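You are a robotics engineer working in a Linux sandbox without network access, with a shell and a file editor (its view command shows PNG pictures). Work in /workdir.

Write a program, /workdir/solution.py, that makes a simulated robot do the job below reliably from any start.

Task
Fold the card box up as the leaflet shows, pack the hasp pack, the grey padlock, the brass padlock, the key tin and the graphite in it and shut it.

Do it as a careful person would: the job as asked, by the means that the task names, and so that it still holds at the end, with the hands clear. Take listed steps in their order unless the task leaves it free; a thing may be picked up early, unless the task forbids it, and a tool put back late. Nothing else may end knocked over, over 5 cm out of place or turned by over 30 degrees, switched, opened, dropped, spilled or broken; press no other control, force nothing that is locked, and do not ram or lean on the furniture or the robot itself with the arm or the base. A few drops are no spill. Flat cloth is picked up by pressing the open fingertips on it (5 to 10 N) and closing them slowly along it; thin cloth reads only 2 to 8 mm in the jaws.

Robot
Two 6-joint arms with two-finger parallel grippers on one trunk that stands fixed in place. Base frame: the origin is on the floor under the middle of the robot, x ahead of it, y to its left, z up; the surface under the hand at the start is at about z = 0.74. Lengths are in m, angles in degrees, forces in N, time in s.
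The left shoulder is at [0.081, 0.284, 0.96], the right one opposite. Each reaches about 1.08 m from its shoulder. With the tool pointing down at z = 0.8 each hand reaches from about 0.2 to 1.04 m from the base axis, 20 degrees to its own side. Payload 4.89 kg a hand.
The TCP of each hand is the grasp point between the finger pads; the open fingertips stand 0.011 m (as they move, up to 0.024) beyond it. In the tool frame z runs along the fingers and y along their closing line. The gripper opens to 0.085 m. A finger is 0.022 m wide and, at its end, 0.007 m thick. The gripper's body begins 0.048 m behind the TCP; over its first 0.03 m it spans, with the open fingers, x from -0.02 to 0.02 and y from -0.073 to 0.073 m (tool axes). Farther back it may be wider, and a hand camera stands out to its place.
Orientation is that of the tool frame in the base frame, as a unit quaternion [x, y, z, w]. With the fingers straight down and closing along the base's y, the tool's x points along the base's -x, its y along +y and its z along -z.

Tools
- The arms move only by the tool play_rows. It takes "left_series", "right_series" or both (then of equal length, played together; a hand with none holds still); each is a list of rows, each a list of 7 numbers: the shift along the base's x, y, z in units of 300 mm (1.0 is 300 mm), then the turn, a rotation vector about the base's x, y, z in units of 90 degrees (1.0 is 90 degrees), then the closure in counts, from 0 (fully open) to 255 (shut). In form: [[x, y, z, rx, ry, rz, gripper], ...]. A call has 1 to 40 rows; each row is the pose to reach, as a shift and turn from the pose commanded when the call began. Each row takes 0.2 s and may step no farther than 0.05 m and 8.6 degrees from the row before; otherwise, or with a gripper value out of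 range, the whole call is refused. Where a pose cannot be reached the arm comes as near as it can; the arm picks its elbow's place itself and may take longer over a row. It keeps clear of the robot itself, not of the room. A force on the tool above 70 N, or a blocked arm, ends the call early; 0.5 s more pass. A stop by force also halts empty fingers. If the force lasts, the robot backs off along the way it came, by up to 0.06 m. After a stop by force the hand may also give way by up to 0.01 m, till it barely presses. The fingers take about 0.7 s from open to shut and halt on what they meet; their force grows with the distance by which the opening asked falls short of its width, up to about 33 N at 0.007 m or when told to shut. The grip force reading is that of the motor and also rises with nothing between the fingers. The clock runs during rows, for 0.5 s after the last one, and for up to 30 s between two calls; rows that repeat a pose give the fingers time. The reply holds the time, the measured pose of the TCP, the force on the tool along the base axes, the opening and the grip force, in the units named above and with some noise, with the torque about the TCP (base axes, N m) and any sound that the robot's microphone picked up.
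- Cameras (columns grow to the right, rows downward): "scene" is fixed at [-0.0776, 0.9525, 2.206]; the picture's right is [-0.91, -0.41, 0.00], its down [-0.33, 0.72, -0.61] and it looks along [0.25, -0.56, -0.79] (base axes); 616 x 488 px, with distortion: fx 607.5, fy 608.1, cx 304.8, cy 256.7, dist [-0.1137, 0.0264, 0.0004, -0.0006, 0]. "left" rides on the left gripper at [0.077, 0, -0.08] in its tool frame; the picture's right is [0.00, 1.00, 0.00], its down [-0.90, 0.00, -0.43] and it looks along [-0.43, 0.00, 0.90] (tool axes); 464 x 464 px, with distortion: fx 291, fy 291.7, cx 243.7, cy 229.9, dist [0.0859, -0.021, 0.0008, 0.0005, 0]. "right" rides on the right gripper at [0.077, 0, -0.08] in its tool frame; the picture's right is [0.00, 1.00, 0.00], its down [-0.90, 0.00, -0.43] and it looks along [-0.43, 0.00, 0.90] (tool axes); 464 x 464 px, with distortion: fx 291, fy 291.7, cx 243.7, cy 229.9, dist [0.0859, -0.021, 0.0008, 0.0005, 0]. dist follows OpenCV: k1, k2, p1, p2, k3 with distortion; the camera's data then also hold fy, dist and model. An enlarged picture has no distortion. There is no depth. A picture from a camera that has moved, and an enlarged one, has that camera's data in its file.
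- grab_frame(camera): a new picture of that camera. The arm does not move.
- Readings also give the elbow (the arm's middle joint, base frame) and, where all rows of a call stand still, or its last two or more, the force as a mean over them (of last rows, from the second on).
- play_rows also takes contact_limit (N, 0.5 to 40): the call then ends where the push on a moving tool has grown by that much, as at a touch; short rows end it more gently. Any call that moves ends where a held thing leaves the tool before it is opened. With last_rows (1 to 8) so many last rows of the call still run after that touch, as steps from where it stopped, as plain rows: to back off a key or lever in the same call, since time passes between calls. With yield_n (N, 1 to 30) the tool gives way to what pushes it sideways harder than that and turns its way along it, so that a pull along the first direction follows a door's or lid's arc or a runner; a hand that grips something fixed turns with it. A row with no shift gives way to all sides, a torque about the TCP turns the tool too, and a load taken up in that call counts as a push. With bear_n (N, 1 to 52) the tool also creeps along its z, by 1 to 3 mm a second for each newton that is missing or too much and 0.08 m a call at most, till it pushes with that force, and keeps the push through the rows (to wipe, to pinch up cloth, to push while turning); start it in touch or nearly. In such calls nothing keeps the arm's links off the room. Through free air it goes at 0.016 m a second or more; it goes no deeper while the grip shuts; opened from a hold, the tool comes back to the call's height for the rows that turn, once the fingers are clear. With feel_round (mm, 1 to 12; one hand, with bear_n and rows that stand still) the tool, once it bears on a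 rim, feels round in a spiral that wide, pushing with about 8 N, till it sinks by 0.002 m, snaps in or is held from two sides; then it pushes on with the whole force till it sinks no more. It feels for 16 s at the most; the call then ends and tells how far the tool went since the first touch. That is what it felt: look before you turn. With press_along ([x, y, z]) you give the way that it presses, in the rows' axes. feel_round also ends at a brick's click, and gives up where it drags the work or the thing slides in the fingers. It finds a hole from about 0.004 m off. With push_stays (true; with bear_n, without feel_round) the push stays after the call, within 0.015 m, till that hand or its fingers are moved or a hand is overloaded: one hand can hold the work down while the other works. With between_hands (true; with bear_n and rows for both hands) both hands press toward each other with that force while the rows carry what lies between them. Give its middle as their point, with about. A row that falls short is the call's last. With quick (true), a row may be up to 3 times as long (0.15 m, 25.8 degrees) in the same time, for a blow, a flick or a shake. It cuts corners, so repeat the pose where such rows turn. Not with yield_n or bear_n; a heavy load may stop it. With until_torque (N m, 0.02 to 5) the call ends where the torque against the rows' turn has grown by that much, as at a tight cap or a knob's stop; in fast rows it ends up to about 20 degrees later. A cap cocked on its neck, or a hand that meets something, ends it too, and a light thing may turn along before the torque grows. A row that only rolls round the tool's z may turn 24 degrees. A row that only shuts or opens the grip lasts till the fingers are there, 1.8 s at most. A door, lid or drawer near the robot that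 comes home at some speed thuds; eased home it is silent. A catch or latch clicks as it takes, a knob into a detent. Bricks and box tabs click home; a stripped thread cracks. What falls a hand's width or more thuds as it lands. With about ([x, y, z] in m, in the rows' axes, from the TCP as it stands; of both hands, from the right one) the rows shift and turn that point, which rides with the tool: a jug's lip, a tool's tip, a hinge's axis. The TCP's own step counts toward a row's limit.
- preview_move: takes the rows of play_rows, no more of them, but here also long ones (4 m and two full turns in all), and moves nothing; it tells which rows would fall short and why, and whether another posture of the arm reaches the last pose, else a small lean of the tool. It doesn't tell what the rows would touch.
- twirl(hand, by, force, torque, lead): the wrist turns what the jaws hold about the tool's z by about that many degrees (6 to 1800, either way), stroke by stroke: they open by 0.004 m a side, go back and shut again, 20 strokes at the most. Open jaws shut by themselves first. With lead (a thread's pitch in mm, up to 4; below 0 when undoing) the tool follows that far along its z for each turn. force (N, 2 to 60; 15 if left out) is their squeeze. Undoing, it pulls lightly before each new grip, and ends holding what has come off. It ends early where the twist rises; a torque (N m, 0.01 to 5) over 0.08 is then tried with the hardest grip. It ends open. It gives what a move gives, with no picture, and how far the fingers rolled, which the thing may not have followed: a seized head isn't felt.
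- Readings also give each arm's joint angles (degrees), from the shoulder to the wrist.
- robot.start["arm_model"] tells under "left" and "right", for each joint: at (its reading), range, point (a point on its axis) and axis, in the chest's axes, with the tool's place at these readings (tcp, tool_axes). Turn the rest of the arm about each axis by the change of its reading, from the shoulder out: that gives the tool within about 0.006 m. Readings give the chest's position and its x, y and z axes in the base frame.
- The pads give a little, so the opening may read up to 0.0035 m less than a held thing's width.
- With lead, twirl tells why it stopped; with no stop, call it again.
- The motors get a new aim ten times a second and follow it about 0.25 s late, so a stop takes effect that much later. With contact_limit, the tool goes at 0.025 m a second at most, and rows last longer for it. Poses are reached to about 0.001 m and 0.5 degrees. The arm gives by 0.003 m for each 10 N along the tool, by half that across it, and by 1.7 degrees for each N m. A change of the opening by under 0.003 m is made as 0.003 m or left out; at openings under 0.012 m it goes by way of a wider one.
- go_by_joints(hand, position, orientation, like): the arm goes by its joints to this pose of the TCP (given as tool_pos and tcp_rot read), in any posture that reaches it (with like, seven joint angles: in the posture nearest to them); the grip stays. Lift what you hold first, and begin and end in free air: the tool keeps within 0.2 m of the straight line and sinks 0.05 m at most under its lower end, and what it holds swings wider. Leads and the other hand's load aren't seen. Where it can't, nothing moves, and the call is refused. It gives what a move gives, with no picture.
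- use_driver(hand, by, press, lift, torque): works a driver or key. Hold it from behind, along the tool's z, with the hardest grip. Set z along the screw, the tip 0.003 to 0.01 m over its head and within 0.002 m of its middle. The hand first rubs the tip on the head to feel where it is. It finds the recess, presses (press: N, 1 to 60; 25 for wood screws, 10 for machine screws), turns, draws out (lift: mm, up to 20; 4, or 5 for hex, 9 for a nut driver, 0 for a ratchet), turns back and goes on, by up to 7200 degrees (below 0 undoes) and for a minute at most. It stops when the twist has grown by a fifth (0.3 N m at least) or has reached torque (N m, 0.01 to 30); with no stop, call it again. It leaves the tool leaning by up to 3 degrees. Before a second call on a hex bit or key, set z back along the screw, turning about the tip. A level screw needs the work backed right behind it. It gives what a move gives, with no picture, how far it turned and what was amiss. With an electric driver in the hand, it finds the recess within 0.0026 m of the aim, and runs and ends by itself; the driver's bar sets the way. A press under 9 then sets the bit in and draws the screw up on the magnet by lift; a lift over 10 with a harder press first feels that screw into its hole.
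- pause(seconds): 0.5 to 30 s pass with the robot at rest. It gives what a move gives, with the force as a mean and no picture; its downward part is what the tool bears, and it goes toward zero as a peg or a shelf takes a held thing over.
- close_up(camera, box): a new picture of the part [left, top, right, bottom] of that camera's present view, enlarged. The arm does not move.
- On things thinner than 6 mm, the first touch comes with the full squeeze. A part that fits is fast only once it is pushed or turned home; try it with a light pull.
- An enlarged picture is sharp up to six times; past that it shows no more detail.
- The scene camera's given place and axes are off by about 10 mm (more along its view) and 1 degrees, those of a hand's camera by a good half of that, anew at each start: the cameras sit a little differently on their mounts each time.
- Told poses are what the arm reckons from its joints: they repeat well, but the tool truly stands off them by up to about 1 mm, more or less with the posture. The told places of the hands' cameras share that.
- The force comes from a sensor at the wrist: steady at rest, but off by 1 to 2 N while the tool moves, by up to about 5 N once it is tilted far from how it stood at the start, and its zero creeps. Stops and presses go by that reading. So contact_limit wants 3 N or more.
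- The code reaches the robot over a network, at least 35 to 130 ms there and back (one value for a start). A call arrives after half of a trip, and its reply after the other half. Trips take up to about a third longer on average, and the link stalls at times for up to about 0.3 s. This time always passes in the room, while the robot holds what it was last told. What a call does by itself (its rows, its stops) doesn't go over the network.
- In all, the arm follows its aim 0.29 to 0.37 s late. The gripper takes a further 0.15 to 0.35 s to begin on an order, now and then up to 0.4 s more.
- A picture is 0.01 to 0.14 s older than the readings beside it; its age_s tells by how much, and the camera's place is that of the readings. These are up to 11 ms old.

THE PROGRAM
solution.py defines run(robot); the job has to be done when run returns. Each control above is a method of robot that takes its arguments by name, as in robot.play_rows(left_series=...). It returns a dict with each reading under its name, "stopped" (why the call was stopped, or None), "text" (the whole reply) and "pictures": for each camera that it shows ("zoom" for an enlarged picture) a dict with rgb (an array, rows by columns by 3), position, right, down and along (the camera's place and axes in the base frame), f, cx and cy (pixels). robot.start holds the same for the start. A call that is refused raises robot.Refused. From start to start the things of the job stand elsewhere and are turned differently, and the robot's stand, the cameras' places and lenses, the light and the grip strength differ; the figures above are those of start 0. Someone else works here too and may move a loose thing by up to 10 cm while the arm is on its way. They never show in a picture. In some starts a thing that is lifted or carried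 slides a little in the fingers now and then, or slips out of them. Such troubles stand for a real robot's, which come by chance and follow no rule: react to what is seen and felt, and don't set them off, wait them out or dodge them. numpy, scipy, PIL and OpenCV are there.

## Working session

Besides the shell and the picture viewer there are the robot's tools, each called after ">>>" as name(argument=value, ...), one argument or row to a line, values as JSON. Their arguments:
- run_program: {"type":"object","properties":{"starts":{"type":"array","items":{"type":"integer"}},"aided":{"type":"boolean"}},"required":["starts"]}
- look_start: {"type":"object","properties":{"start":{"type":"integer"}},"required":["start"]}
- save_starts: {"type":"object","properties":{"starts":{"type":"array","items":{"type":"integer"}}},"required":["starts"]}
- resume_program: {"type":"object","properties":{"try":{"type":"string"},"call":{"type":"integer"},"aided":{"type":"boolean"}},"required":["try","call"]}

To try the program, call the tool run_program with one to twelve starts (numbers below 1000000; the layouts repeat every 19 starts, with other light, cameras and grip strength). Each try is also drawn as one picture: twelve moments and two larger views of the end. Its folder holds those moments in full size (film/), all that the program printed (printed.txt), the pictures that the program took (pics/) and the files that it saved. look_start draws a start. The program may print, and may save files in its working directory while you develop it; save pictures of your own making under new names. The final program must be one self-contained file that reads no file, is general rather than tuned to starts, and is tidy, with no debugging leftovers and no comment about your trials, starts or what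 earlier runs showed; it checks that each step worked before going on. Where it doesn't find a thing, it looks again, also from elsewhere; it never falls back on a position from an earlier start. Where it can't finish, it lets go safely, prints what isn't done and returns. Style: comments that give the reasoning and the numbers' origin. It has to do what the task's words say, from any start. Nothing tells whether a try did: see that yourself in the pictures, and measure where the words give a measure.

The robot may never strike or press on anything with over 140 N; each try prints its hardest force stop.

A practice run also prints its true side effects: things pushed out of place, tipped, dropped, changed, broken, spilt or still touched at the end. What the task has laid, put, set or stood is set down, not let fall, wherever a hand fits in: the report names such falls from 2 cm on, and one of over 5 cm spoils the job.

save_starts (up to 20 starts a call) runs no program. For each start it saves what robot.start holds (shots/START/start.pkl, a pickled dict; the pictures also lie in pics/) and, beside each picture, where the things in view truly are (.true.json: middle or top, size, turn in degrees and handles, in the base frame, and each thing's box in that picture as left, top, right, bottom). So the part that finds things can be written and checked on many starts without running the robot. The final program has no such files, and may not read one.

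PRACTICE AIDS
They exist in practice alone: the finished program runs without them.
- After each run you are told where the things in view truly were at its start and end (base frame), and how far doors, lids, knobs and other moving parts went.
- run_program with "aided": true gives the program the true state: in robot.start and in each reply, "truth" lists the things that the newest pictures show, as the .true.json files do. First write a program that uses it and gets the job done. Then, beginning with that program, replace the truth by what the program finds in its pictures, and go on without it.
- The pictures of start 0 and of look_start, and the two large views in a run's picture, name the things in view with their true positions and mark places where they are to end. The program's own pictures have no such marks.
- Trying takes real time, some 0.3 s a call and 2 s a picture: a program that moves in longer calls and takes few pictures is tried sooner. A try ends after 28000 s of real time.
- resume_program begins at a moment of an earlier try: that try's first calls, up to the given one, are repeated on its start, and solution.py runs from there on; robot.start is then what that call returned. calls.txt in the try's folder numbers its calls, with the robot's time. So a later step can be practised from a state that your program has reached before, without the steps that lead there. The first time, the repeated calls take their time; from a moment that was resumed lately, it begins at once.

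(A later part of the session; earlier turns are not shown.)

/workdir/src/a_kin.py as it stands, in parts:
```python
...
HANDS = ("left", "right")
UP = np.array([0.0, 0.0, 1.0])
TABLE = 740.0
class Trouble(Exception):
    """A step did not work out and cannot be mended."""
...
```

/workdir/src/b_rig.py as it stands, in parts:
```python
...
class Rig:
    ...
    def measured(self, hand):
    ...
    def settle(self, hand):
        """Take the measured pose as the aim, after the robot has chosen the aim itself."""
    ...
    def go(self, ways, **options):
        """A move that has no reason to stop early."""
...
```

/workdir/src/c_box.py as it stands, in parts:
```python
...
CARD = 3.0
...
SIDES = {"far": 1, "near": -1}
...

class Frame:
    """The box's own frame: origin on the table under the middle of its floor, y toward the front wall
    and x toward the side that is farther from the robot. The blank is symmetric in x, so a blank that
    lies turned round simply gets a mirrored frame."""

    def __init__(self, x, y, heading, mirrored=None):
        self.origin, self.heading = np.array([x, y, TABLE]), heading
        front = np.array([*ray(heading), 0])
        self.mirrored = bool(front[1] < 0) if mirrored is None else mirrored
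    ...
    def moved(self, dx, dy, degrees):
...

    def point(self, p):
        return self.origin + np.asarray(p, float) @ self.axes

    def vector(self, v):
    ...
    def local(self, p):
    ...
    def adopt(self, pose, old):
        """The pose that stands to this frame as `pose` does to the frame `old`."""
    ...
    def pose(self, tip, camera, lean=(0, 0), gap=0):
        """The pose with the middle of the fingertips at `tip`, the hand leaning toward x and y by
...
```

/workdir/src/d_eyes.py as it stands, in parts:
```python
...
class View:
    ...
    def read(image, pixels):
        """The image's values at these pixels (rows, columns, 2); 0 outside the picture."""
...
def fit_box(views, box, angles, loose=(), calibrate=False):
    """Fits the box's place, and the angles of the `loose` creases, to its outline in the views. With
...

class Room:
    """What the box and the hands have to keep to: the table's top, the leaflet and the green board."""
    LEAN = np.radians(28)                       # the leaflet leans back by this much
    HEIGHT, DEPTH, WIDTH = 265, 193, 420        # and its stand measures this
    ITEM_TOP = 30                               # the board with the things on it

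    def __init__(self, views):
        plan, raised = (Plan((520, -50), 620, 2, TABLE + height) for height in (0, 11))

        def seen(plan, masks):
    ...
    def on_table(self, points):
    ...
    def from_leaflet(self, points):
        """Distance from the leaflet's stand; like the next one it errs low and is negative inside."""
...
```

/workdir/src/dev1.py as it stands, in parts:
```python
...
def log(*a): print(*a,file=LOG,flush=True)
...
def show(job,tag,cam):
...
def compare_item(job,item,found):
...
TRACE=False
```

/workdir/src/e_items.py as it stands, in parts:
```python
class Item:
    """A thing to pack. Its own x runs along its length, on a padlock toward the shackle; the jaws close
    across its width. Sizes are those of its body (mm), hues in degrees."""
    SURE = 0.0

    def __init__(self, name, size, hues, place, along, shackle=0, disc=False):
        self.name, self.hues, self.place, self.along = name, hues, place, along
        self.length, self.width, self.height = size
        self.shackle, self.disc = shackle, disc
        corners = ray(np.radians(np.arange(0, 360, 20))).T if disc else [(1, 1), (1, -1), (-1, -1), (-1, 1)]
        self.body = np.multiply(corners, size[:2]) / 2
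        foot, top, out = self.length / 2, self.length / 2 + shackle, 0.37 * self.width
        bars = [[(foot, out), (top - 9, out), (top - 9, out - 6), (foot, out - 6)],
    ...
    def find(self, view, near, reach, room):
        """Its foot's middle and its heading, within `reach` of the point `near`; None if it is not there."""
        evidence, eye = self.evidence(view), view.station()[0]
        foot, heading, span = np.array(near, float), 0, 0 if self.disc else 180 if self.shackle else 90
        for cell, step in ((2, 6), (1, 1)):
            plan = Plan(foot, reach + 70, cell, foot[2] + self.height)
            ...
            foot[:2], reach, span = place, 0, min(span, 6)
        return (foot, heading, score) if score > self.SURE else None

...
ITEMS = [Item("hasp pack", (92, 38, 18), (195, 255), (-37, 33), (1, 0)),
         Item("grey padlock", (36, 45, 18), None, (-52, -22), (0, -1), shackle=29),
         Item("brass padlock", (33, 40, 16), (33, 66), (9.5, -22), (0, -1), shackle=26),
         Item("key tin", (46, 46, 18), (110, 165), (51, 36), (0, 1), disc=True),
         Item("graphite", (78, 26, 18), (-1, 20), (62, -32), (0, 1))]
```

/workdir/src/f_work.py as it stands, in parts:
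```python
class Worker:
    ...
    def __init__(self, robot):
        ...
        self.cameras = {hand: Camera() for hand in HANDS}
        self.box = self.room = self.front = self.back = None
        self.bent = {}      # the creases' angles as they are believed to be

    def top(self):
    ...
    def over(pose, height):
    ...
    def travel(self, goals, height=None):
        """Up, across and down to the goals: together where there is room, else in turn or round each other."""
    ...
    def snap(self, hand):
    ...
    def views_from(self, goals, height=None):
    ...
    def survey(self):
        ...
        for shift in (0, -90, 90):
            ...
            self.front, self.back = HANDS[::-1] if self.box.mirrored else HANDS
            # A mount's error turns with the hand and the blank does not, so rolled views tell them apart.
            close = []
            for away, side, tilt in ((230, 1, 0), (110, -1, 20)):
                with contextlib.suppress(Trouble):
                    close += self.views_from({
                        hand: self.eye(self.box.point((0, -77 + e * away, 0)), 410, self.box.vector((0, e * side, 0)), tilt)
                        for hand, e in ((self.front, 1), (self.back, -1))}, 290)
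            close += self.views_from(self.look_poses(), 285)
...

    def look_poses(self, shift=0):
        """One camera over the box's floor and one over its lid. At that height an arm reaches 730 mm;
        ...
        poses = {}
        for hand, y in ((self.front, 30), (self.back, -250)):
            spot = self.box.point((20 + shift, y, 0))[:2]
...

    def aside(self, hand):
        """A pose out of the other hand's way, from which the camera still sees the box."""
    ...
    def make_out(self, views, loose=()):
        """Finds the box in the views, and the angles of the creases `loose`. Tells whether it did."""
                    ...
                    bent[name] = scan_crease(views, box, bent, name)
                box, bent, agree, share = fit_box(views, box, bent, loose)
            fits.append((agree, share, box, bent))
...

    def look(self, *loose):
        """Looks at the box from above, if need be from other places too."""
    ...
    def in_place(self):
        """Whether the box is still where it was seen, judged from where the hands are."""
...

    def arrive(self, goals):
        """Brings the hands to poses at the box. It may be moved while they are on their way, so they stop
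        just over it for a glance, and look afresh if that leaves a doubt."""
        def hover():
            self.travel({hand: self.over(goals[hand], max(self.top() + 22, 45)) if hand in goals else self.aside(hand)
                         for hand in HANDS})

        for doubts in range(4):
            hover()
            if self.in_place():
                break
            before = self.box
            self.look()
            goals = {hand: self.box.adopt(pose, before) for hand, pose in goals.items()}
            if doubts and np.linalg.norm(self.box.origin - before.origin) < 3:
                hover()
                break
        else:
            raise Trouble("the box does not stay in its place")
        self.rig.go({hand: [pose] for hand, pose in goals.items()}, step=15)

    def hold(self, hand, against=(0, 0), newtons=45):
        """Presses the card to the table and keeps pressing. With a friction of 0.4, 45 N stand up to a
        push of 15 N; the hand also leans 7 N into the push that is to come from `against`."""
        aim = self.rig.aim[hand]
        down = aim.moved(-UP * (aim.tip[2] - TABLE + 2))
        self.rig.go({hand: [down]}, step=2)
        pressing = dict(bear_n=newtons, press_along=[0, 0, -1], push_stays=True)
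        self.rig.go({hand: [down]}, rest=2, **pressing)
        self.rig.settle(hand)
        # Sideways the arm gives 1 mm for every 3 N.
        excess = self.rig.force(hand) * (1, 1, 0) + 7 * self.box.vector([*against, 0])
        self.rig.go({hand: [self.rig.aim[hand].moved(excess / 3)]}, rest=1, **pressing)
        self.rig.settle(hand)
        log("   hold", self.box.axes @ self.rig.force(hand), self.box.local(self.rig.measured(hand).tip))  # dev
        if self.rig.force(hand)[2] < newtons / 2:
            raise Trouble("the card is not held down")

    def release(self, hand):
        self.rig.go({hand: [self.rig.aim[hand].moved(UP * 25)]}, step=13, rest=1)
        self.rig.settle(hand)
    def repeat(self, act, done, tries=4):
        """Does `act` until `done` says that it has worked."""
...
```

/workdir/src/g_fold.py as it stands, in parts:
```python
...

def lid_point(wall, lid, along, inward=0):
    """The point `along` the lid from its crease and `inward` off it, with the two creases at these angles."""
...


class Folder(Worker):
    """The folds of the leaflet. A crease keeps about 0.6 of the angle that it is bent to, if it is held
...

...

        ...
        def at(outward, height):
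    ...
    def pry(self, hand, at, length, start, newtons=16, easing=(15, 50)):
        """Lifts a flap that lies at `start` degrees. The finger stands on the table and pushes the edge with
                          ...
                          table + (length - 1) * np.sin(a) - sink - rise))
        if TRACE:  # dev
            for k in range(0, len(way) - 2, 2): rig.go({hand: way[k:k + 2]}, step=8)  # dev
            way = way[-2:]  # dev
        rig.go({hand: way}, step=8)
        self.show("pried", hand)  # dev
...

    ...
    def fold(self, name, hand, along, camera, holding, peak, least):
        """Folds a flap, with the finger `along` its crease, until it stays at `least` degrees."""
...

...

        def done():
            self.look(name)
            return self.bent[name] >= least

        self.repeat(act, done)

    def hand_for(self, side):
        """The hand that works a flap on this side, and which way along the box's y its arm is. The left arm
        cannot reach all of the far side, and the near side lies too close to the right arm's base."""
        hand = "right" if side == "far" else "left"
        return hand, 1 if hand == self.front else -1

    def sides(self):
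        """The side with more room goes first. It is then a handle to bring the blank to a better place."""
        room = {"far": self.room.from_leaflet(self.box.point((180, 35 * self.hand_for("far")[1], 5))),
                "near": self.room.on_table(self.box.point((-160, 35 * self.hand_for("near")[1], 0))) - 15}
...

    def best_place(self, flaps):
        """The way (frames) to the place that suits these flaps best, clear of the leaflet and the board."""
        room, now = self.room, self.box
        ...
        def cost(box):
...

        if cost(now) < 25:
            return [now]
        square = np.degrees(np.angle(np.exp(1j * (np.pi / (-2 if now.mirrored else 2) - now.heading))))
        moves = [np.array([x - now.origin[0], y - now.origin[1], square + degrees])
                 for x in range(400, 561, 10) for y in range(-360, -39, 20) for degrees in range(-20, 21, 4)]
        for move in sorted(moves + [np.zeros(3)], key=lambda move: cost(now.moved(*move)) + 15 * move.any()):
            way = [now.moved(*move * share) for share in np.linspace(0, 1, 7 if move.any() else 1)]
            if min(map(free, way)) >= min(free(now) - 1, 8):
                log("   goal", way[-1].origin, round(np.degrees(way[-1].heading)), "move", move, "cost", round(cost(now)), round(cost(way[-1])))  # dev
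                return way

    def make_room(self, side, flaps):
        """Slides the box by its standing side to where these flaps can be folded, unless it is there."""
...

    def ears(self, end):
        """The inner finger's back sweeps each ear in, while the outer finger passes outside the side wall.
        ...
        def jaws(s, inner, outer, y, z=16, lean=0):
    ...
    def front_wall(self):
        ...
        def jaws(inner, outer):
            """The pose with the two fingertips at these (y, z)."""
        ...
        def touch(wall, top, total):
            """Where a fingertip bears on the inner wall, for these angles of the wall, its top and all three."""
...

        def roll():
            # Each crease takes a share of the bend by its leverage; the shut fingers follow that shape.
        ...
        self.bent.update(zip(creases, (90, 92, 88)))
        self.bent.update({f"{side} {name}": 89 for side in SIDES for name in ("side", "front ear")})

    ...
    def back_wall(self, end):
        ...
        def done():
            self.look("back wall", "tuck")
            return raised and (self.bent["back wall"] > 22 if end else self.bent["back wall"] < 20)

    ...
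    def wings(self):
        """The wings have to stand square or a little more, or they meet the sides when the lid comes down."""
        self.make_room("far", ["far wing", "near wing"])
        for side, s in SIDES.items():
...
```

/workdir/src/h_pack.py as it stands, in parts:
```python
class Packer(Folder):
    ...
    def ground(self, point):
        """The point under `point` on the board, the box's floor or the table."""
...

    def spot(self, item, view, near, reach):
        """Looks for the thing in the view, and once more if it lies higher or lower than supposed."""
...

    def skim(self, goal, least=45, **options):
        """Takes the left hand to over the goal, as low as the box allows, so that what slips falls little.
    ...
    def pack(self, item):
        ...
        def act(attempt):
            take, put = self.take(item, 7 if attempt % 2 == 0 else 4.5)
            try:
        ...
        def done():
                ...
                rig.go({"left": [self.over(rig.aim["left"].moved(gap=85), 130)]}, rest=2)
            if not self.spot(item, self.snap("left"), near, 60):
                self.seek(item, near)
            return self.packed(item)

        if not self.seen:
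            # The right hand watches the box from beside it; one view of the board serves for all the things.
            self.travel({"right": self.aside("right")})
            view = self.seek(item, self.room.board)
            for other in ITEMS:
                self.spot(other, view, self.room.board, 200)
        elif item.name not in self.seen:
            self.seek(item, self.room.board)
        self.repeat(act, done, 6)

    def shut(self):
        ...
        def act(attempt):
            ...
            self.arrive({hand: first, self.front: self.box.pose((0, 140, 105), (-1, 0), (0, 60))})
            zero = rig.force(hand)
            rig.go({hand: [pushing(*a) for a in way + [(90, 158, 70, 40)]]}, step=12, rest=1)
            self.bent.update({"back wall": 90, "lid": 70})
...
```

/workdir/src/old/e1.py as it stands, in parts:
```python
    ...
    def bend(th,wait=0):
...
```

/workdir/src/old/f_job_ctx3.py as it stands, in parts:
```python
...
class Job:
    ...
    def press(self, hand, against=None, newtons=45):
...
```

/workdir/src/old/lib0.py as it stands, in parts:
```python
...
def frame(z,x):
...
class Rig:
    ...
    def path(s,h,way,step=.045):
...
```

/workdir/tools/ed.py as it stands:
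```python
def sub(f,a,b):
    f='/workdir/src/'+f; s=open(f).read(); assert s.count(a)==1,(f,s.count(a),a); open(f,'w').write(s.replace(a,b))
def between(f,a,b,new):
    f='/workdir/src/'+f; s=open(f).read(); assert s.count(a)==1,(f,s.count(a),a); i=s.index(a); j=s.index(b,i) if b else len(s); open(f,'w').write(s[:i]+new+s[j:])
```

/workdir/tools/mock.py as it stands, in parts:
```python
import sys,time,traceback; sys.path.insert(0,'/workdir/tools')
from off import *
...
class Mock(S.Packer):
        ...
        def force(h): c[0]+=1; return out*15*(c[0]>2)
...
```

View /workdir/v/o.png

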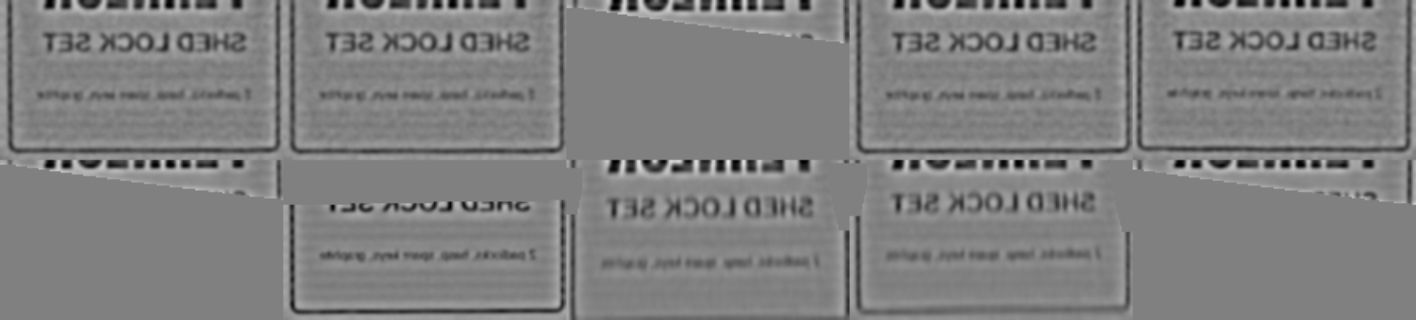

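```bash
cd /workdir; python3 tools/lg.py 044_start14 3 4 70; echo; python3 tools/lg.py 046_start14 3 4 70 | tail -32; cat src/hook_trace.py
```

```text
== 3 lock the front wall #92 172s real 199
   glance -5294.0 [ -2347. -13383. -34982.]
   hold [-1.7 -0.5 29.5] [  0.2 -58.9  -0.6]
   table -0.2 [-2.1 -1.2  4.5]
   push 12.5 44.0 slid -1.8 [-0.5 12.   0.1]
   push 15.7 41.9 slid -2.5 [-0.5 15.3  0.5]
   [210s #109] rolled FL [-1.6 -1.4 43.8] FR [ -1.4 -12.8  23.9] lfe=90 wt=98 iw=61 fw=89 ls=91 rfe=90 rs=91
   !! room 6
   !! room 6
   !! room 5
   [221s #116] press 38 clicks 0 FL [-6.2 -7.8 23.6] FR [ 2.3  1.8 -0.9]
   !! room 6
   [225s #120] press 37 clicks 0 FL [-6.2 -5.4 24.9] FR [ 2.5  1.4 -1.1]
   !! room 6
   !! room 6
   [229s #124] press 35 clicks 0 FL [-6.  -8.2 28.3] FR [ 2.7  1.8 -1.1]
   !! room 6
   !! room 5
   look [(240, 0.98)] {'front wall': 57, 'inner wall': 79}
   [240s #130] true at [ 0.9 -0.4] -0.0 iw=35 rfe=85 wt=57 rs=87 fw=51
   glance -6963.0 [   394. -15107. -25999.]
   hold [-1.9 -1.8 30.9] [  0.2 -58.5  -0.8]
   [267s #141] rolled FL [-3.2  2.5 43.5] FR [  3.4 -18.4   7.4] iw=95 fw=74 wt=29 ls=90 rfe=89 rs=90
   !! room 6
   [278s #148] press 38 clicks 0 FL [-3.2 -4.7 17.9] FR [ 2.2 -0.7  1. ]
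   [282s #152] press 37 clicks 0 FL [-3.6 -4.8 19.7] FR [2.9 0.1 0.7]
   [285s #156] press 35 clicks 0 FL [-4.3 -5.9 22.9] FR [3.1 0.4 0.6] fw=76
   HEARD thud
   look [(173, 0.89)] {'front wall': 56, 'inner wall': 30}
   [295s #162] true at [ 1.  -0.9] 0.1 iw=56 wt=51 rfe=84 fw=50 lfe=85 rs=87 ls=87
   glance -8093.0 [ -1690. -16685. -24006.]
   hold [-1.1  3.1 25.9] [ -0.2 -58.6  -0. ]
   [320s #173] rolled FL [-2.7 -1.4 43.8] FR [ 0.8 -3.4  6.9] lfe=90 wt=70 iw=104 fw=90 rfe=90
   [333s #181] press 38 clicks 0 FL [-3.4 -5.  27.4] FR [ 0.9  0.5 -0.5]
   [338s #185] press 37 clicks 0 FL [-3.6 -5.3 28.8] FR [-0.4  0.7 -0.3] rs=88
   [343s #189] press 35 clicks 0 FL [-4.3 -5.7 31.9] FR [ 0.7  0.6 -0.3]
   !! room 6
   look [(216, 0.95)] {'front wall': 89, 'inner wall': 45}
   [353s #195] true at [-0.  -1.2] -0.3
   glance -7133.0 [ -1669.  -8802. -19582.]
   hold [-1.5  1.6 26.8] [  0.3 -58.5  -0.6]
   [380s #206] rolled FL [-2.6 -2.8 43.4] FR [ 0.  -4.3  2.7]
   !! room 5
   [392s #213] press 38 clicks 0 FL [-4.7 -6.7 25.3] FR [0.9 0.8 0.1] iw=108
   [397s #217] press 37 clicks 0 FL [-3.3 -5.8 26.5] FR [ 1.  -0.4 -0.1]
   HEARD click, click
   [403s #221] press 35 clicks 2 FL [-3.  -5.7 26. ] FR [1.1 0.5 0.1] wt=91 iw=89 ls=89
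   look [(178, 0.9)] {'front wall': 89}
   [413s #227] true at [-0.6 -1. ] -0.4
== 4 fold the back ears in #227 413s real 532
   !! room 6
   glance -8579.0 [ -1232.  -3528. -16472.]
   !! room -22
Starting the step again: there is no room for the arms
   !! room 5
   look [(193, 0.95)] {'far back ear': -11, 'near back ear': -12}
   [432s #237] true at [ 0.9 -1.4] -0.1
   glance -8632.0 [  -743.  -3197. -15970.]
   !! room -21
Starting the step again: there is no room for the arms
   look [(190, 0.96)] {'far back ear': -12, 'near back ear': -12}
   [450s #247] true at [ 0.8 -1.3] -0.2
   glance -8792.0 [ -1296.  -3605. -16609.]
   !! room -21
Starting the step again: there is no room for the arms
   !! room 5
   look [(192, 0.95)] {'far back ear': -12, 'near back ear': -12}
   [469s #257] true at [ 1.1 -1.2] -0.1
   glance -8785.0 [  -893.  -4039. -16788.]
   !! room -21

   [191s #110] gap 0 tip [194.4  -0.1] FL [-2.4 -5.1 43.3] FR [-0.9 20.4  1.2]
   push 20.7 39.7 slid -3.6 [-0.9 20.4  1.2]
   [192s #112] gap 0 tip [193.2   8.7] FL [-4.1 -8.5 44.3] FR [-1.  19.6  2.2] iw=6 wt=5
   [193s #114] gap 0 tip [190.5  17.8] FL [-3.6 -8.7 44.2] FR [ 0.7 17.   3.8] iw=11 wt=11
   [194s #116] gap 0 tip [187.1  25.8] FL [-3.8 -7.7 43.9] FR [ 1.5 15.2  4.3] iw=16 wt=15
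   [196s #118] gap 0 tip [180.9  33.4] FL [-3.8 -7.1 44. ] FR [-0.7 12.9  7.1] iw=28
   [197s #120] gap 0 tip [175.  39.] FL [-3.7 -7.4 44.1] FR [ 1.3 10.6  7.6] iw=38 rfe=81
   [198s #122] gap 0 tip [167.2  44.1] FL [-3.6 -7.7 43.7] FR [1.  7.6 7.7] iw=50
   [200s #124] gap 0 tip [158.2  47.3] FL [-3.5 -6.9 43.6] FR [0.3 5.1 7.1] iw=63
   [201s #126] gap 0 tip [153.3  48.3] FL [-3.5 -7.1 43.9] FR [0.2 4.  7.3] iw=70
   [201s #127] pried FL [-3.5 -7.1 43.9] FR [0.2 4.  7.3]
   [203s #129] gap 0 tip [208.6   7.5] FL [-3.5 -7.2 43.9] FR [ 0.4 -0.9  0.3] iw=33 wt=3
   [209s #131] gap 0 tip [78.3 66.8] FL [-2.6 -5.8 43.4] FR [-1.1  1.9  3.5] iw=76 wt=15 lfe=86 fw=69 ls=84 rs=84
   [212s #133] gap 41 tip [88.6 52.8] FL [-2.7 -6.  43.5] FR [-0.1  0.7  4.9] wt=12 iw=71 fw=74
   STOP stopped in row 22 (right hand): the held thing left the tool
   [218s #136] gap 13 tip [83.2 17.7] FL [-1.7 -4.  44.5] FR [-0.5 -7.9 12.7] lfe=90 wt=50 iw=122 fw=90 ls=87 rfe=90 rs=87
   [218s #137] rolled FL [-1.7 -4.  44.5] FR [-0.5 -7.9 12.7]
   STOP stopped in row 2 (right hand): the held thing left the tool
   !! room 5
   [229s #144] gap 9 tip [84.9 16.4] FL [-3.  -4.  17.5] FR [2.  1.6 0.4] wt=58
   !! room 6
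   [232s #147] gap 12 tip [84.  17.1] FL [-3.2 -4.8 28.4] FR [ 2.   0.3 -0.1] wt=70 iw=104
   [232s #148] press 38 clicks 0 FL [-3.2 -4.8 28.4] FR [ 2.   0.3 -0.1]
   !! room 6
   [234s #150] gap 10 tip [84.5 17.2] FL [-3.  -5.1 28.1] FR [1.2 0.7 0.6] iw=109
   HEARD click, click
   [238s #153] gap 12 tip [83.8 17.8] FL [-3.1 -4.9 28.6] FR [ 0.7  0.5 -0.3] wt=81 iw=98
   [238s #154] press 37 clicks 2 FL [-3.1 -4.9 28.6] FR [ 0.7  0.5 -0.3]
   [240s #156] gap 30 tip [83.7 18.4] FL [-2.7 -4.3 28. ] FR [ 0.5 -0.3  0.1]
   look [(211, 0.89)] {'front wall': 89}
   [248s #161] true at [-0.1 -0.8] 0.1
DONE 248.1 112
def HOOK(job,k):
    go=job.rig.go
    def traced(ways,**o):
        go(ways,**o)
        if job.front in ways and job.rig.aim[job.front].tip[2]<TABLE+90:
            job.show(f"gap {job.rig.opening(job.front):.0f} tip {job.box.local(job.rig.measured(job.front).tip)[1:]}",job.front)
    job.rig.go=traced
    job.repeat=lambda act,done,tries=1: Worker.repeat(job,act,done,1)
TRACE=True
```

```bash
cd /workdir; cat > /tmp/e.py <<'E'
import sys; sys.path.insert(0,'/workdir/tools')
from ed import *
# ---- items
sub('e_items.py','''    SURE = 0.0
''','')
sub('e_items.py','''Its foot's middle and its heading, within `reach` of the point `near`; None if it is not there."""''',
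 '''Its foot's middle, its heading and the score of the best match within `reach` of the point `near`."""''')
sub('e_items.py','return (foot, heading, score) if score > self.SURE else None','return foot, heading, score')
between('h_pack.py','    def spot(self, item','    def skim(self','''    def spot(self, item, view, near, reach, least=0.6):
        """Looks for the thing in the view, and once more if it lies higher or lower than supposed.
        Gives the score of the match if it is better than `least`, else 0."""
        foot, heading, score = item.find(view, self.ground(near), reach, self.room)
        if score > 0.4 and self.ground(foot)[2] != foot[2]:
            foot, heading, score = item.find(view, self.ground(foot), 15, self.room)
        self.compare_item(item, (foot, heading, score))  # dev
        if score <= least:
            return 0
        self.seen[item.name] = foot, heading
        return score

    def seek(self, item, near):
        """Looks for the thing round `near`, on the board and in the box, each from up to three sides.
        A thing in full view scores over 0.8, which glare on the wood does not; failing that the best match counts."""
        best = 0
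        for side, place in itertools.product(np.array([(-1, 0, 0), (0, 1, 0), (0, -1, 0)]),
                                             (near, self.room.board, self.box.origin)):
            with contextlib.suppress(Trouble):
                eye = self.eye(self.ground(place) + 70 * side, 260, side, 0)
                view, = self.views_from({"left": eye}, max(self.top(), 150) + 20)
                best = max(best, self.spot(item, view, place, 200, max(best, 0.55)))
            if best > 0.8:
                break
        if not best:
            raise Trouble(f"the {item.name} was not found")

''')
between('h_pack.py','''        if not self.seen:
            # The right''','''        self.repeat(act, done, 6)''','''        if not self.seen:
            # The right hand watches the box from beside it; one view of the board serves for all the things.
            self.seek(item, self.room.board)
            view = self.snap("left")
            for other in ITEMS:
                self.spot(other, view, self.room.board, 200, 0.75)
        elif item.name not in self.seen:
            self.seek(item, self.room.board)
''')
sub('h_pack.py','''            # The right hand watches the box from beside it; one view of the board serves for all the things.
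            self.seek(item''','''            # One view of the board serves for all the things.
            self.travel({"right": self.aside("right")})
            self.seek(item''')
sub('h_pack.py','''            take, put = self.take(item, 7 if''','''            self.bring_back()
            # The right hand watches the box from beside it.
            if np.linalg.norm(self.aside("right").p - rig.aim["right"].p) > 40:
                self.travel({"right": self.aside("right")})
            take, put = self.take(item, 7 if''')
sub('h_pack.py','''            if not self.spot(item, self.snap("left"), near, 60):
                self.seek(item, near)''','''            if not self.spot(item, self.snap("left"), near, 60, 0.7):
                self.seek(item, near)''')
# ---- lid check
between('h_pack.py','''        def done():
            self.look()
            # Seen from low''','''        self.repeat(act, done)

    def steps''','''        def done():
            views = self.views_from(self.look_poses(over=(130, -120)))
            lid = lid_angle(views, self.box)
            log("   lid", lid)  # dev
            if lid is None:
                self.bent.update({"back wall": 50, "lid": 20, "tuck": 70})
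                self.look("back wall", "lid")
                return False
            # A tuck that has missed the box stands out beyond the front wall.
            self.bent.update({"back wall": 90, "lid": lid, "tuck": 90})
            if not self.make_out(views, ("tuck",)):
                self.look("tuck")
            return lid > 88 and self.bent["tuck"] > 55

''')
sub('h_pack.py','''            zero = rig.force(hand)
''','''            zero, self.home = rig.force(hand), None     # from here on the lid is in the way of a pinch on a side
''')
s=open('/workdir/src/g_fold.py').read()
i=s.index('def lid_point'); j=s.index('class Folder'); lp=s[i:j]
sub('g_fold.py',lp,'')
sub('c_box.py','class Frame:',lp+'class Frame:')
sub('d_eyes.py','class Room:','''def lid_angle(views, box):
    """The angle of a lid that is nearly shut: the one at which its print lies alike in two views.
    None if there is no such angle."""
    def printed(view, lid):
        strip = np.array([lid_point(90, lid, along, -CARD / 2) for along in range(60, 160)])
        pixels = view.pixels(box.point(strip[:, None] + np.outer(np.arange(-88, 89), (1, 0, 0))))
        shade = np.log(view.read(view.rgb[..., 1], pixels) + 8)
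        free = cv2.erode((view.read(view.free, pixels) > 0.99).astype(np.uint8), np.ones((13, 13)))
        detail = (cv2.GaussianBlur(shade, (0, 0), 1) - cv2.GaussianBlur(shade, (0, 0), 4)) * free
        return detail / (np.linalg.norm(detail) + 1e-6)

    likeness, lid = max((np.sum(printed(views[0], lid) * printed(views[1], lid)), lid) for lid in np.arange(55, 100, 0.5))
    log("   likeness", round(likeness, 2), lid)  # dev
    return lid if likeness > 0.55 else None


class Room:''')
sub('f_work.py','def look_poses(self, shift=0):','def look_poses(self, shift=0, over=(30, -250)):')
sub('f_work.py','for hand, y in ((self.front, 30), (self.back, -250)):','for hand, y in zip((self.front, self.back), over):')
# ---- survey low views
sub('f_work.py','''            # A mount's error turns with the hand and the blank does not, so rolled views tell them apart.''',
 '''            # A mount's error turns with the hand and the blank does not, so rolled views tell them apart;
            # a low view tells the mount's shift from its tilt.''')
sub('f_work.py','for away, side, tilt in ((230, 1, 0), (110, -1, 20)):','for away, height, side, tilt in ((230, 410, 1, 0), (110, 410, -1, 20), (170, 200, -1, 20)):')
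sub('f_work.py','''                        hand: self.eye(self.box.point((0, -77 + e * away, 0)), 410, self.box.vector((0, e * side, 0)), tilt)
                        for hand, e in ((self.front, 1), (self.back, -1))}, 290)''','''                        hand: self.eye(self.box.point((0, -77 + e * away, 0)), height, self.box.vector((0, e * side, 0)), tilt)
                        for hand, e in ((self.front, 1), (self.back, -1))}, 290)''')
# ---- ears not refitted
sub('f_work.py','box, bent, agree, share = fit_box(views, box, bent, loose)','box, bent, agree, share = fit_box(views, box, bent, [name for name in loose if "ear" not in name.split()])')
# ---- home
sub('f_work.py','''        self.box = self.room = self.front = self.back = None
''','''        self.box = self.room = self.front = self.back = None
        self.home = None    # the place that the box has been given to be worked on
''')
between('f_work.py','    def arrive(self, goals):','    def hold(self','''    def arrive(self, goals):
        """Brings the hands to poses at the box. It may be moved while they are on their way, so they stop
        just over it for a glance, and look afresh if that leaves a doubt."""
        planned, still = self.box, False
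        for doubts in range(5):
            self.bring_back()
            poses = {hand: self.box.adopt(pose, planned) for hand, pose in goals.items()}
            self.travel({hand: self.over(poses[hand], max(self.top() + 22, 45)) if hand in poses else self.aside(hand)
                         for hand in HANDS})
            if still or self.in_place():
                return self.rig.go({hand: [pose] for hand, pose in poses.items()}, step=15)
            before = self.box
            self.look()
            still = doubts and self.box.near(before, 3)
        raise Trouble("the box does not stay in its place")

    def hand_for(self, side):
        """The hand that works a flap on this side, and which way along the box's y its arm is. The left arm
        cannot reach all of the far side, and the near side lies too close to the right arm's base."""
        hand = "right" if side == "far" else "left"
        return hand, 1 if hand == self.front else -1

    def slide(self, goal):
        """Slides the box to the frame `goal`, by a pinch on a side that stands. That is then its home."""
        def pinch(side, box, z, gap):
            return box.pose((SIDES[side] * 102.5, 0, z), (0, self.hand_for(side)[1]), gap=gap)

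        def act(attempt):
            standing = [side for side in SIDES if self.bent.get(f"{side} side", 0) > 70]
            roomy = [side for side in standing if self.room.from_leaflet(pinch(side, self.box, 5, 0).tip) > 40] or standing
            side = roomy[attempt % len(roomy)]
            hand = self.hand_for(side)[0]
            self.arrive({hand: pinch(side, self.box, 25, 34)})
            self.rig.go({hand: [pinch(side, self.box, 25, 0)]}, rest=1)
            self.rig.go({hand: [pinch(side, box, 25.5, 0) for box in self.box.way_to(goal)]}, step=15, rest=1)
            self.box = goal
            self.rig.go({hand: [pinch(side, goal, 25, 34)]}, rest=2)

        def done():
            self.look()
            return self.box.near(goal, 15)

        self.home = None
        if not self.box.near(goal, 5):
            self.repeat(act, done)
        self.home = goal

    def bring_back(self):
        """Undoes a move of the box that would leave the hands short of room or reach."""
        if self.home and not self.box.near(self.home, 25):
            self.slide(self.home)

''')
between('g_fold.py','    def hand_for(self, side):','    def best_place(self','''    def side(self, side):
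        s, (hand, d) = SIDES[side], self.hand_for(side)
        # The floor stops the ears, and with them the side, at about 150 degrees.
        self.fold(f"{side} side", hand, 35 * d, (0, d), ((-38 * s, -50 * d, 10), (0, -d), (0, -18 * d), 50), 156, 76)
        self.bent.update({f"{side} {end} ear": -12 for end in ("front", "back")})

    def sides(self):
        """The side with more room goes first. It is then a handle to bring the blank to a better place."""
        room = {"far": self.room.from_leaflet(self.box.point((180, 35 * self.hand_for("far")[1], 5))),
                "near": self.room.on_table(self.box.point((-160, 35 * self.hand_for("near")[1], 0))) - 15}
        log("   side room", room)  # dev
        first, second = sorted(SIDES, key=room.get, reverse=True)
        try:
            self.side(first)
        except Trouble:
            first, second = second, first
            self.side(first)
        self.slide(self.best_place([f"{second} side", "inner wall", "tuck", "far wing", "near wing"]))
        self.side(second)

''')
sub('g_fold.py','"""The way (frames) to the place that suits these flaps best, clear of the leaflet and the board."""','"""The place that suits these flaps best, of those with a way that is clear of the leaflet and the board."""')
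between('g_fold.py','''        if cost(now) < 25:''','''    def ears(self''','''        if cost(now) < 25:
            return now
        square = np.degrees(np.angle(np.exp(1j * (np.pi / (-2 if now.mirrored else 2) - now.heading))))
        places = [now.moved(x - now.origin[0], y - now.origin[1], square + degrees)
                  for x in range(400, 561, 10) for y in range(-360, -39, 20) for degrees in range(-20, 21, 4)]
        for place in sorted(places + [now], key=lambda place: cost(place) + 15 * (place is not now)):
            if min(map(free, now.way_to(place))) >= min(free(now) - 1, 8):
                log("   goal", place.origin, round(np.degrees(place.heading)), "move", place.origin - now.origin, "cost", round(cost(now)), round(cost(place)))  # dev
                return place

''')
sub('g_fold.py','self.make_room("far", ["far wing", "near wing"])','self.slide(self.best_place(["far wing", "near wing"]))')
sub('c_box.py','''    def point(self, p):''','''    def way_to(self, goal):
        move = np.r_[(goal.origin - self.origin)[:2], np.degrees(np.angle(np.exp(1j * (goal.heading - self.heading))))]
        return [self.moved(*move * share) for share in np.linspace(0, 1, 7)]

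    def near(self, other, distance):
        """Whether both ends of the blank are within this distance of where they are in the other frame."""
        ends = [(0, 150, 0), (0, -300, 0)]
        return np.linalg.norm(self.point(ends) - other.point(ends), axis=1).max() < distance

    def point(self, p):''')
# ---- front wall
between('g_fold.py','''        def roll():''','''        self.bent.update({f"{side} {name}": 89''','''        def push_over():
            # Each crease takes a share of the bend by its leverage; the shut fingers follow that shape.
            way = [touch(*a) for a in ((0, 10, 40), (3, 15, 60), (10, 20, 78), (20, 22, 94), (35, 23, 115),
                                       (55, 24, 140), (70, 22, 162))]
            rig.go({hand: [jaws(p, p) for p in [(207, 16)] + way]}, step=10)
            # The inner finger keeps the end down while the outer one opens out behind the wall.
            tip = way[-1] - (4, 0)
            rig.go({hand: [jaws(tip, outer) for outer in ((130, 62), (122, 40), (102.9, 38))]}, step=5, rest=2)

        def roll_in():
            way = [jaws(touch(90, top, total), (91, z)) for top, total, z in
                   ((22, 182, 36), (22, 197, 32), (22, 215, 28), (25, 232, 24), (32, 247, 20), (45, 260, 17))]
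            rig.go({hand: way + [jaws((79.5, 16), (90.5, 16))]}, step=3, rest=3)
            self.bent.update(zip(creases, (90, 92, 88)))
            self.show("rolled", hand)  # dev

        def lock():
            # The pinch leaves the tabs 4 mm above their slots. The other hand presses the wall's top,
            # and they snap in as the pinch eases.
            def top(z):
                return self.box.pose((60, 84, z), (0, -1), (14, -22))

            self.travel({self.back: top(66)}, 75)
            rig.go({self.back: [top(46)]}, step=3, rest=1)
            for newtons in (40, 46, 52):
                rig.go({hand: [rig.aim[hand].moved(gap=0)]}, rest=2)
                self.press(self.back, rig.aim[self.back], newtons)
                rig.go({hand: [rig.aim[hand].moved(gap=11)]}, rest=2)
                self.show(f"press {newtons} clicks {rig.clicks} {self.box.local(rig.measured(self.back).tip)}", hand)  # dev
                if rig.clicks:
                    break
            rig.go({hand: [rig.aim[hand].moved(gap=30)]}, rest=3)
            rig.go({hand: [jaws((70, 90), (100, 90))]}, step=10)
            self.release(self.back)

        def act(attempt):
            wall, inner = (self.bent.get(name, 0) for name in creases[::2])
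            if wall >= 80:
                # It is wedged in place, but its tabs are not home.
                self.arrive({hand: jaws((64, 16), (98, 16))})
                rig.go({hand: [jaws((79.5, 16), (90.5, 16))]}, step=3, rest=2)
            else:
                # A wall that has been rolled before leans half open, and is taken between the fingers.
                outer = np.array([100 + 49 * np.cos(np.radians(wall)), 32])
                self.arrive({hand: jaws(outer + (-68, 46), outer) if wall else at(61, 10),
                             self.back: self.box.pose((0, -60, 10), (0, -1), (0, -12), 60)})
                self.hold(self.back, (0, 1))
                if wall:
                    rig.go({hand: [jaws((56, 72), (102.9, 38))]}, step=5, rest=1)
                else:
                    # Whichever crease yields first takes all of the bend. A hard push makes it the outermost.
                    if inner < 25:
                        self.pry(hand, at, 52, inner, 23, (45, 82))
                    push_over()
                roll_in()
                self.release(self.back)
            lock()

        def done():
            self.bent.update(zip(creases, (90, 92, 88)))
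            self.look("front wall")
            wall = self.bent["front wall"]
            if wall < 30:
                self.bent.update(zip(creases, (0, 0, 0)))
                self.look("inner wall")
            elif wall < 80:
                self.bent.update(zip(creases, (wall, 45, 60)))
            return rig.clicks and wall >= 80

        rig.clicks = 0
        self.repeat(act, done, 5)
        self.bent["front wall"] = 90
''')
between('f_work.py','    def hold(self','''        log("   hold"''','''    def press(self, hand, pose, newtons):
        """Goes to the pose, creeps down until the hand bears with this force, and keeps it up."""
        self.rig.go({hand: [pose]}, rest=2, bear_n=newtons, press_along=[0, 0, -1], push_stays=True)
        self.rig.settle(hand)

    def hold(self, hand, against=(0, 0), newtons=45):
        """Presses the card to the table and keeps pressing. With a friction of 0.4, 45 N stand up to a
        push of 15 N; the hand also leans 7 N into the push that is to come from `against`."""
        aim = self.rig.aim[hand]
        down = aim.moved(-UP * (aim.tip[2] - TABLE + 2))
        self.rig.go({hand: [down]}, step=2)
        self.press(hand, down, newtons)
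        # Sideways the arm gives 1 mm for every 3 N.
        excess = self.rig.force(hand) * (1, 1, 0) + 7 * self.box.vector([*against, 0])
        self.press(hand, self.rig.aim[hand].moved(excess / 3), newtons)
''')
sub('g_fold.py','''            self.look("back wall", "tuck")
            return raised''','''            self.look("back wall")
            return raised''')
sub('g_fold.py','''        if TRACE:  # dev
            for k in range(0, len(way) - 2, 2): rig.go({hand: way[k:k + 2]}, step=8)  # dev
            way = way[-2:]  # dev
''','')
E
python3 /tmp/e.py; cat tools/mock.py
```

```text
import sys,time,traceback; sys.path.insert(0,'/workdir/tools')
from off import *
from scipy.spatial.transform import Rotation as Ro
S=load(); G=S.Rig.move.__globals__
LINES=[]
G['log']=lambda *a: LINES.append(' '.join(map(str,a))); G['SHOW']=False
G['print']=lambda *a: LINES.append('PRINT '+' '.join(map(str,a[1:]))+' @'+'>'.join(f.name for f in traceback.extract_tb(sys.exc_info()[2])[1:]))
class Fake:
    def __init__(s,st):
        s.start=start(st)[0]; s.r={k:v for k,v in s.start.items() if k!='pictures'}; s.r['stopped']=None; s.n=0; s.truth={}
        chest=np.array(s.start['chest position'])*1000
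        s.arms={h:S.Arm(s.start['arm_model'][h],chest) for h in S.HANDS}; s.minR={h:999 for h in S.HANDS}; s.pics=0
    def play_rows(s,**k):
        s.n+=1; s.r=dict(s.r)
        for h in S.HANDS:
            rows=k.get(h+'_series')
            if not rows: continue
            assert 1<=len(rows)<=40
            p0=np.array(s.r[h+'_tool_pos'])*1000; R0=Ro.from_quat(s.r[h+'_tcp_rot']).as_matrix(); q=np.radians(s.r[h+'_joint angles'])[S.Arm.USED]
            last=np.zeros(6)
            for r in rows:
                r=np.array(r); assert np.linalg.norm(r[:3]-last[:3])*300<=50,'long row'
                assert (Ro.from_rotvec(r[3:6]*np.pi/2)*Ro.from_rotvec(last[3:]*np.pi/2).inv()).magnitude()<=np.radians(8.6),'turn'
                last=r[:6]; p=p0+r[:3]*300; R=S.turn(r[3:6]*np.pi/2)@R0; q=s.arms[h].solve(p,R,q)
                if p[2]+R[2,2]*S.tip_reach(85*(1-r[6]/255))<750: s.minR[h]=min(s.minR[h],np.linalg.norm(p[:2]-s.arms[h].points[0,:2]))
            j=np.zeros(7); j[S.Arm.USED]=np.degrees(q)
            s.r.update({h+'_tool_pos':p/1000,h+'_tcp_rot':Ro.from_matrix(R).as_quat(),h+'_joint angles':j,h+'_finger_gap':.085*(1-r[6]/255),h+'_contact_force':[0,0,45 if 'bear_n' in k else 0],h+'_gripper_force':20})
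            n=len(rows)
        s.r['clock']+=.2*n+.6; s.r['heard']='click, click'
        return s.r
    def pause(s,seconds): s.r['clock']+=seconds; return s.r
class Mock(S.Packer):
    def snap(s,h): s.robot.pics+=1
    def survey(s):
        B,R,M=cached(S,s.st); s.overview(0); s.box=B; s.front,s.back=S.HANDS[::-1] if B.mirrored else S.HANDS
        s.rig.obstacles.append(lambda b:(R.from_leaflet(b[:,:3])-b[:,3]).min()); s.room=R
        for away,side,tilt in ((230,1,0),(110,-1,20)):
            try: s.views_from({h:s.eye(B.point((0,-77+e*away,0)),410,B.vector((0,e*side,0)),tilt) for h,e in ((s.front,1),(s.back,-1))},290)
            except S.Trouble as e: LINES.append('PRINT survey %s %s'%(away,e))
        s.views_from(s.look_poses(),285)
    def look(s,*l):
        s.views_from(s.look_poses())
        for n in l if s.acted else ():
            if 'side' in n: s.bent[n]=86
            if 'wing' in n: s.bent[n]=93
    acted=True
    def stand_clear(s): raise RuntimeError('retry')
    def make_out(s,v,l=()): return True
    def in_place(s): s.robot.pics+=2; return True
    def pry(s,hand,at,length,*a):
        out=S.unit(at(1,0).p-at(0,0).p); f=s.rig.force; c=[0]
        def force(h): c[0]+=1; return out*15*(c[0]>2)
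        s.rig.force=force; super().pry(hand,at,length,*a); s.rig.force=f; return 0
    def spot(s,item,view,near,reach):
        if np.linalg.norm(s.box.local(s.ground(near))[:2])<110:
            v=s.box.vector([*item.along,0]); s.seen[item.name]=s.box.point([*item.place,3]),np.arctan2(v[1],v[0]); return True
        t=s.d[item.name]; a=np.radians(t['yaw']+(90 if item.shackle else 0))
        s.seen[item.name]=np.array([*(np.array(t['centre'][:2])*1000-S.ray(a)*item.shackle/2),751]),a; return True
    def holds(s,item): return True
def one(st):
    j=Mock(Fake(st)); j.st=st; j.d=survey(st)[1]; t0=time.time(); out=[]
    for name,step in j.steps():
        LINES.clear()
        try: step()
        except Exception as e: out.append(f'  {name}: FAIL '+(str(e) if isinstance(e,S.Trouble) else '' if isinstance(e,RuntimeError) else traceback.format_exc()[-600:])); bad=1
        else: bad=0
        rooms=[int(l.split()[-1]) for l in LINES if '!! room' in l]
        if rooms: out.append(f'  {name}: room {min(rooms)}')
        out+=['  '+name+': '+l for l in dict.fromkeys(LINES) if l.startswith('PRINT')]
        if 'v' in sys.argv: out+=[l for l in dict.fromkeys(LINES) if 'goal' in l or 'raised 8' in l or 'raised 7' in l][:2]
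        if bad: break
    print(st,'clock %.0f calls %d pics %d cpu %.0f'%(j.robot.r['clock'],j.robot.n,j.robot.pics,time.time()-t0),'minR',{h:round(v) for h,v in j.robot.minR.items()},*['\n'+o for o in out],flush=True)
if __name__=='__main__':
    from multiprocessing import Pool
    Pool(2).map(one,[int(a) for a in sys.argv[1:] if a.isdigit()] or range(19),1)
```

```bash
cd /workdir; python3 tools/lg.py 044_start17 5 8 70;  python3 tools/lg.py 044_start9 6 8 70 | grep -v -e push -e table -e hold
```

```text
== 5 lift the tuck #150 276s real 345
   glance -7220.0 [ -4278. -18710. -39441.]
   hold [-4.8  9.2 45.2] [   0.6 -175.     5.4]
   table -0.4 [-2.   1.4  3.6]
   push 16.5 33.0 slid -0.5 [  0.6 -15.9  -0.5]
   [312s #165] peak FL [-4.6  9.1 44.9] FR [ 1.5 -2.8  1.9] tuck=108 rbe=83
   look [(245, 0.98)] {'tuck': 63}
   [322s #171] true at [-0.4 -0.9] 0.2 tuck=63
== 6 fold the back wall up #171 322s real 396
   glance -8485.0 [ -6347. -28285. -53810.]
   hold [-1.2  0.  14. ] [-0.5 -9.8  8.5]
   [343s #182] raised 98 FL [-2.  -1.5 14.7] FR [ 1.5 -1.6 -7.1] tuck=36 bw=90
   look [(245, 0.99)] {'back wall': 2, 'tuck': 62}
   [362s #191] true at [-0.2 -1.6] 0.1 tuck=63 lid=-3
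== 7 fold the wings in #191 362s real 447
   goal [ 500. -160.  740.] 90 move [-1.9 36.6 -0.1] cost 139 0
   glance -7539.0 [  -677.  -4648. -12220.]
   goal [ 500. -160.  740.] 90 move [-1.9 36.6 -0.1] cost 139 0
   look [(241, 0.98)] {}
   [381s #202] true at [-0.  -1.6] 0.4
   glance -7439.0 [ -3924. -19151. -35922.]
   hold [-6.8  2.1 44.2] [ -24.3 -179.5    5.6]
   table -1.0 [ 0.2 -0.3  1.6]
   push 17.4 32.8 slid -0.8 [18.1  1.1 -0.6]
   [418s #217] peak FL [-6.3  1.7 44.1] FR [4.6 0.4 2.6] llw=157 lid=0 bw=4
   look [(221, 0.87)] {'far wing': 91}
   [428s #223] true at [-0.2 -0.9] 0.3 llw=94
   glance -7044.0 [  4587. -10165. -38620.]
   look [(216, 0.85)] {}
   [437s #229] true at [-0.3 -1.1] 0.3
   glance -7057.0 [  4422. -10488. -38564.]
   look [(214, 0.84), (215, 0.84)] {}
   [445s #235] true at [-0.1 -1.1] 0.3
   hold [ 0.3  2.6 42.3] [  24.6 -285.7    5.1]
   table -1.0 [-0.1  1.6  1.5]
   push 10.9 32.8 slid -1.9 [-11.4  -0.3   5.5]
   push 16.2 29.8 slid -2.4 [-16.7   1.    6.2]
   [483s #249] peak FL [-3.3 -2.4  3.4] FR [-0.4  3.  44.6] rlw=156
   look [(233, 0.93)] {'near wing': 92}
   [492s #255] true at [-0.2 -1.6] 0.6
== 8 raise the lid #255 492s real 585
   glance -10267.0 [   895. -17986. -37617.]
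   hold [-1.  -0.8 16.3] [-0.4 -9.6  8.5]
   [514s #266] raised 98 FL [-0.3 -1.1 15.6] FR [-1.3 -2.2 -8.3] tuck=34 bw=90
   look [(202, 0.85), (26, 0.11)] {'back wall': 40, 'tuck': 113}
   [533s #275] true at [ 0.  -1.4] 0.2 tuck=60 rlw=93
== 6 fold the back wall up #180 338s real 394
   glance -9159.0 [ -5605. -26302. -50103.]
   [359s #191] raised 98 FL [-0.2 -0.4 16. ] FR [-0.2 -3.2 -7.1] tuck=38 bw=90
   look [(252, 1.0)] {'back wall': 1, 'tuck': 64}
   [379s #200] true at [0.3 0.1] 0.3 tuck=64 lid=-3
== 7 fold the wings in #200 379s real 445
   goal [ 500. -160.  740.] 90 move [11.4 37.1 -0.2] cost 219 0
   glance -6655.0 [  -684.  -4855. -12327.]
   goal [ 500. -160.  740.] 90 move [11.4 37.1 -0.2] cost 219 0
   look [(246, 0.97)] {}
   [398s #211] true at [0.2 0.7] -0.0
   glance -6704.0 [ -2961. -17676. -34029.]
   [435s #226] peak FL [-6.3  3.4 44.7] FR [ 3.4 -0.6  3.3] llw=158 lid=0 bw=4
   look [(238, 0.92)] {'far wing': 89}
   [444s #231] true at [0.2 0.8] 0.4 llw=95
   glance -5855.0 [  3524.  -7392. -32669.]
   look [(235, 0.9)] {}
   [453s #237] true at [0.5 0.9] 0.4
   glance -5922.0 [  3514.  -6927. -32448.]
   look [(236, 0.91)] {}
   [461s #243] true at [0.5 0.7] 0.4
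   [499s #257] peak FL [-4.1  0.7  3.3] FR [-1.9  2.6 44.8] rlw=158
   look [(241, 0.94)] {'near wing': 95}
   [508s #263] true at [0.2 0.6] 0.4
== 8 raise the lid #263 508s real 576
   glance -7520.0 [  2243. -13735. -31738.]
   look [(240, 0.93)] {}
   [518s #269] true at [0.1 0.4] 0.5
   glance -7210.0 [  2257. -13624. -31761.]
   look [(242, 0.92)] {}
   [526s #275] true at [0.3 0.7] 0.4
   [546s #284] raised 98 FL [-0.4  0.6 16.7] FR [ 1.1 -3.5 -8. ] tuck=36 bw=90
   look [(206, 0.84), (3, 0.02)] {'back wall': 41, 'tuck': 105}
   [567s #294] true at [0.2 1. ] -0.3 tuck=62 rlw=94
```

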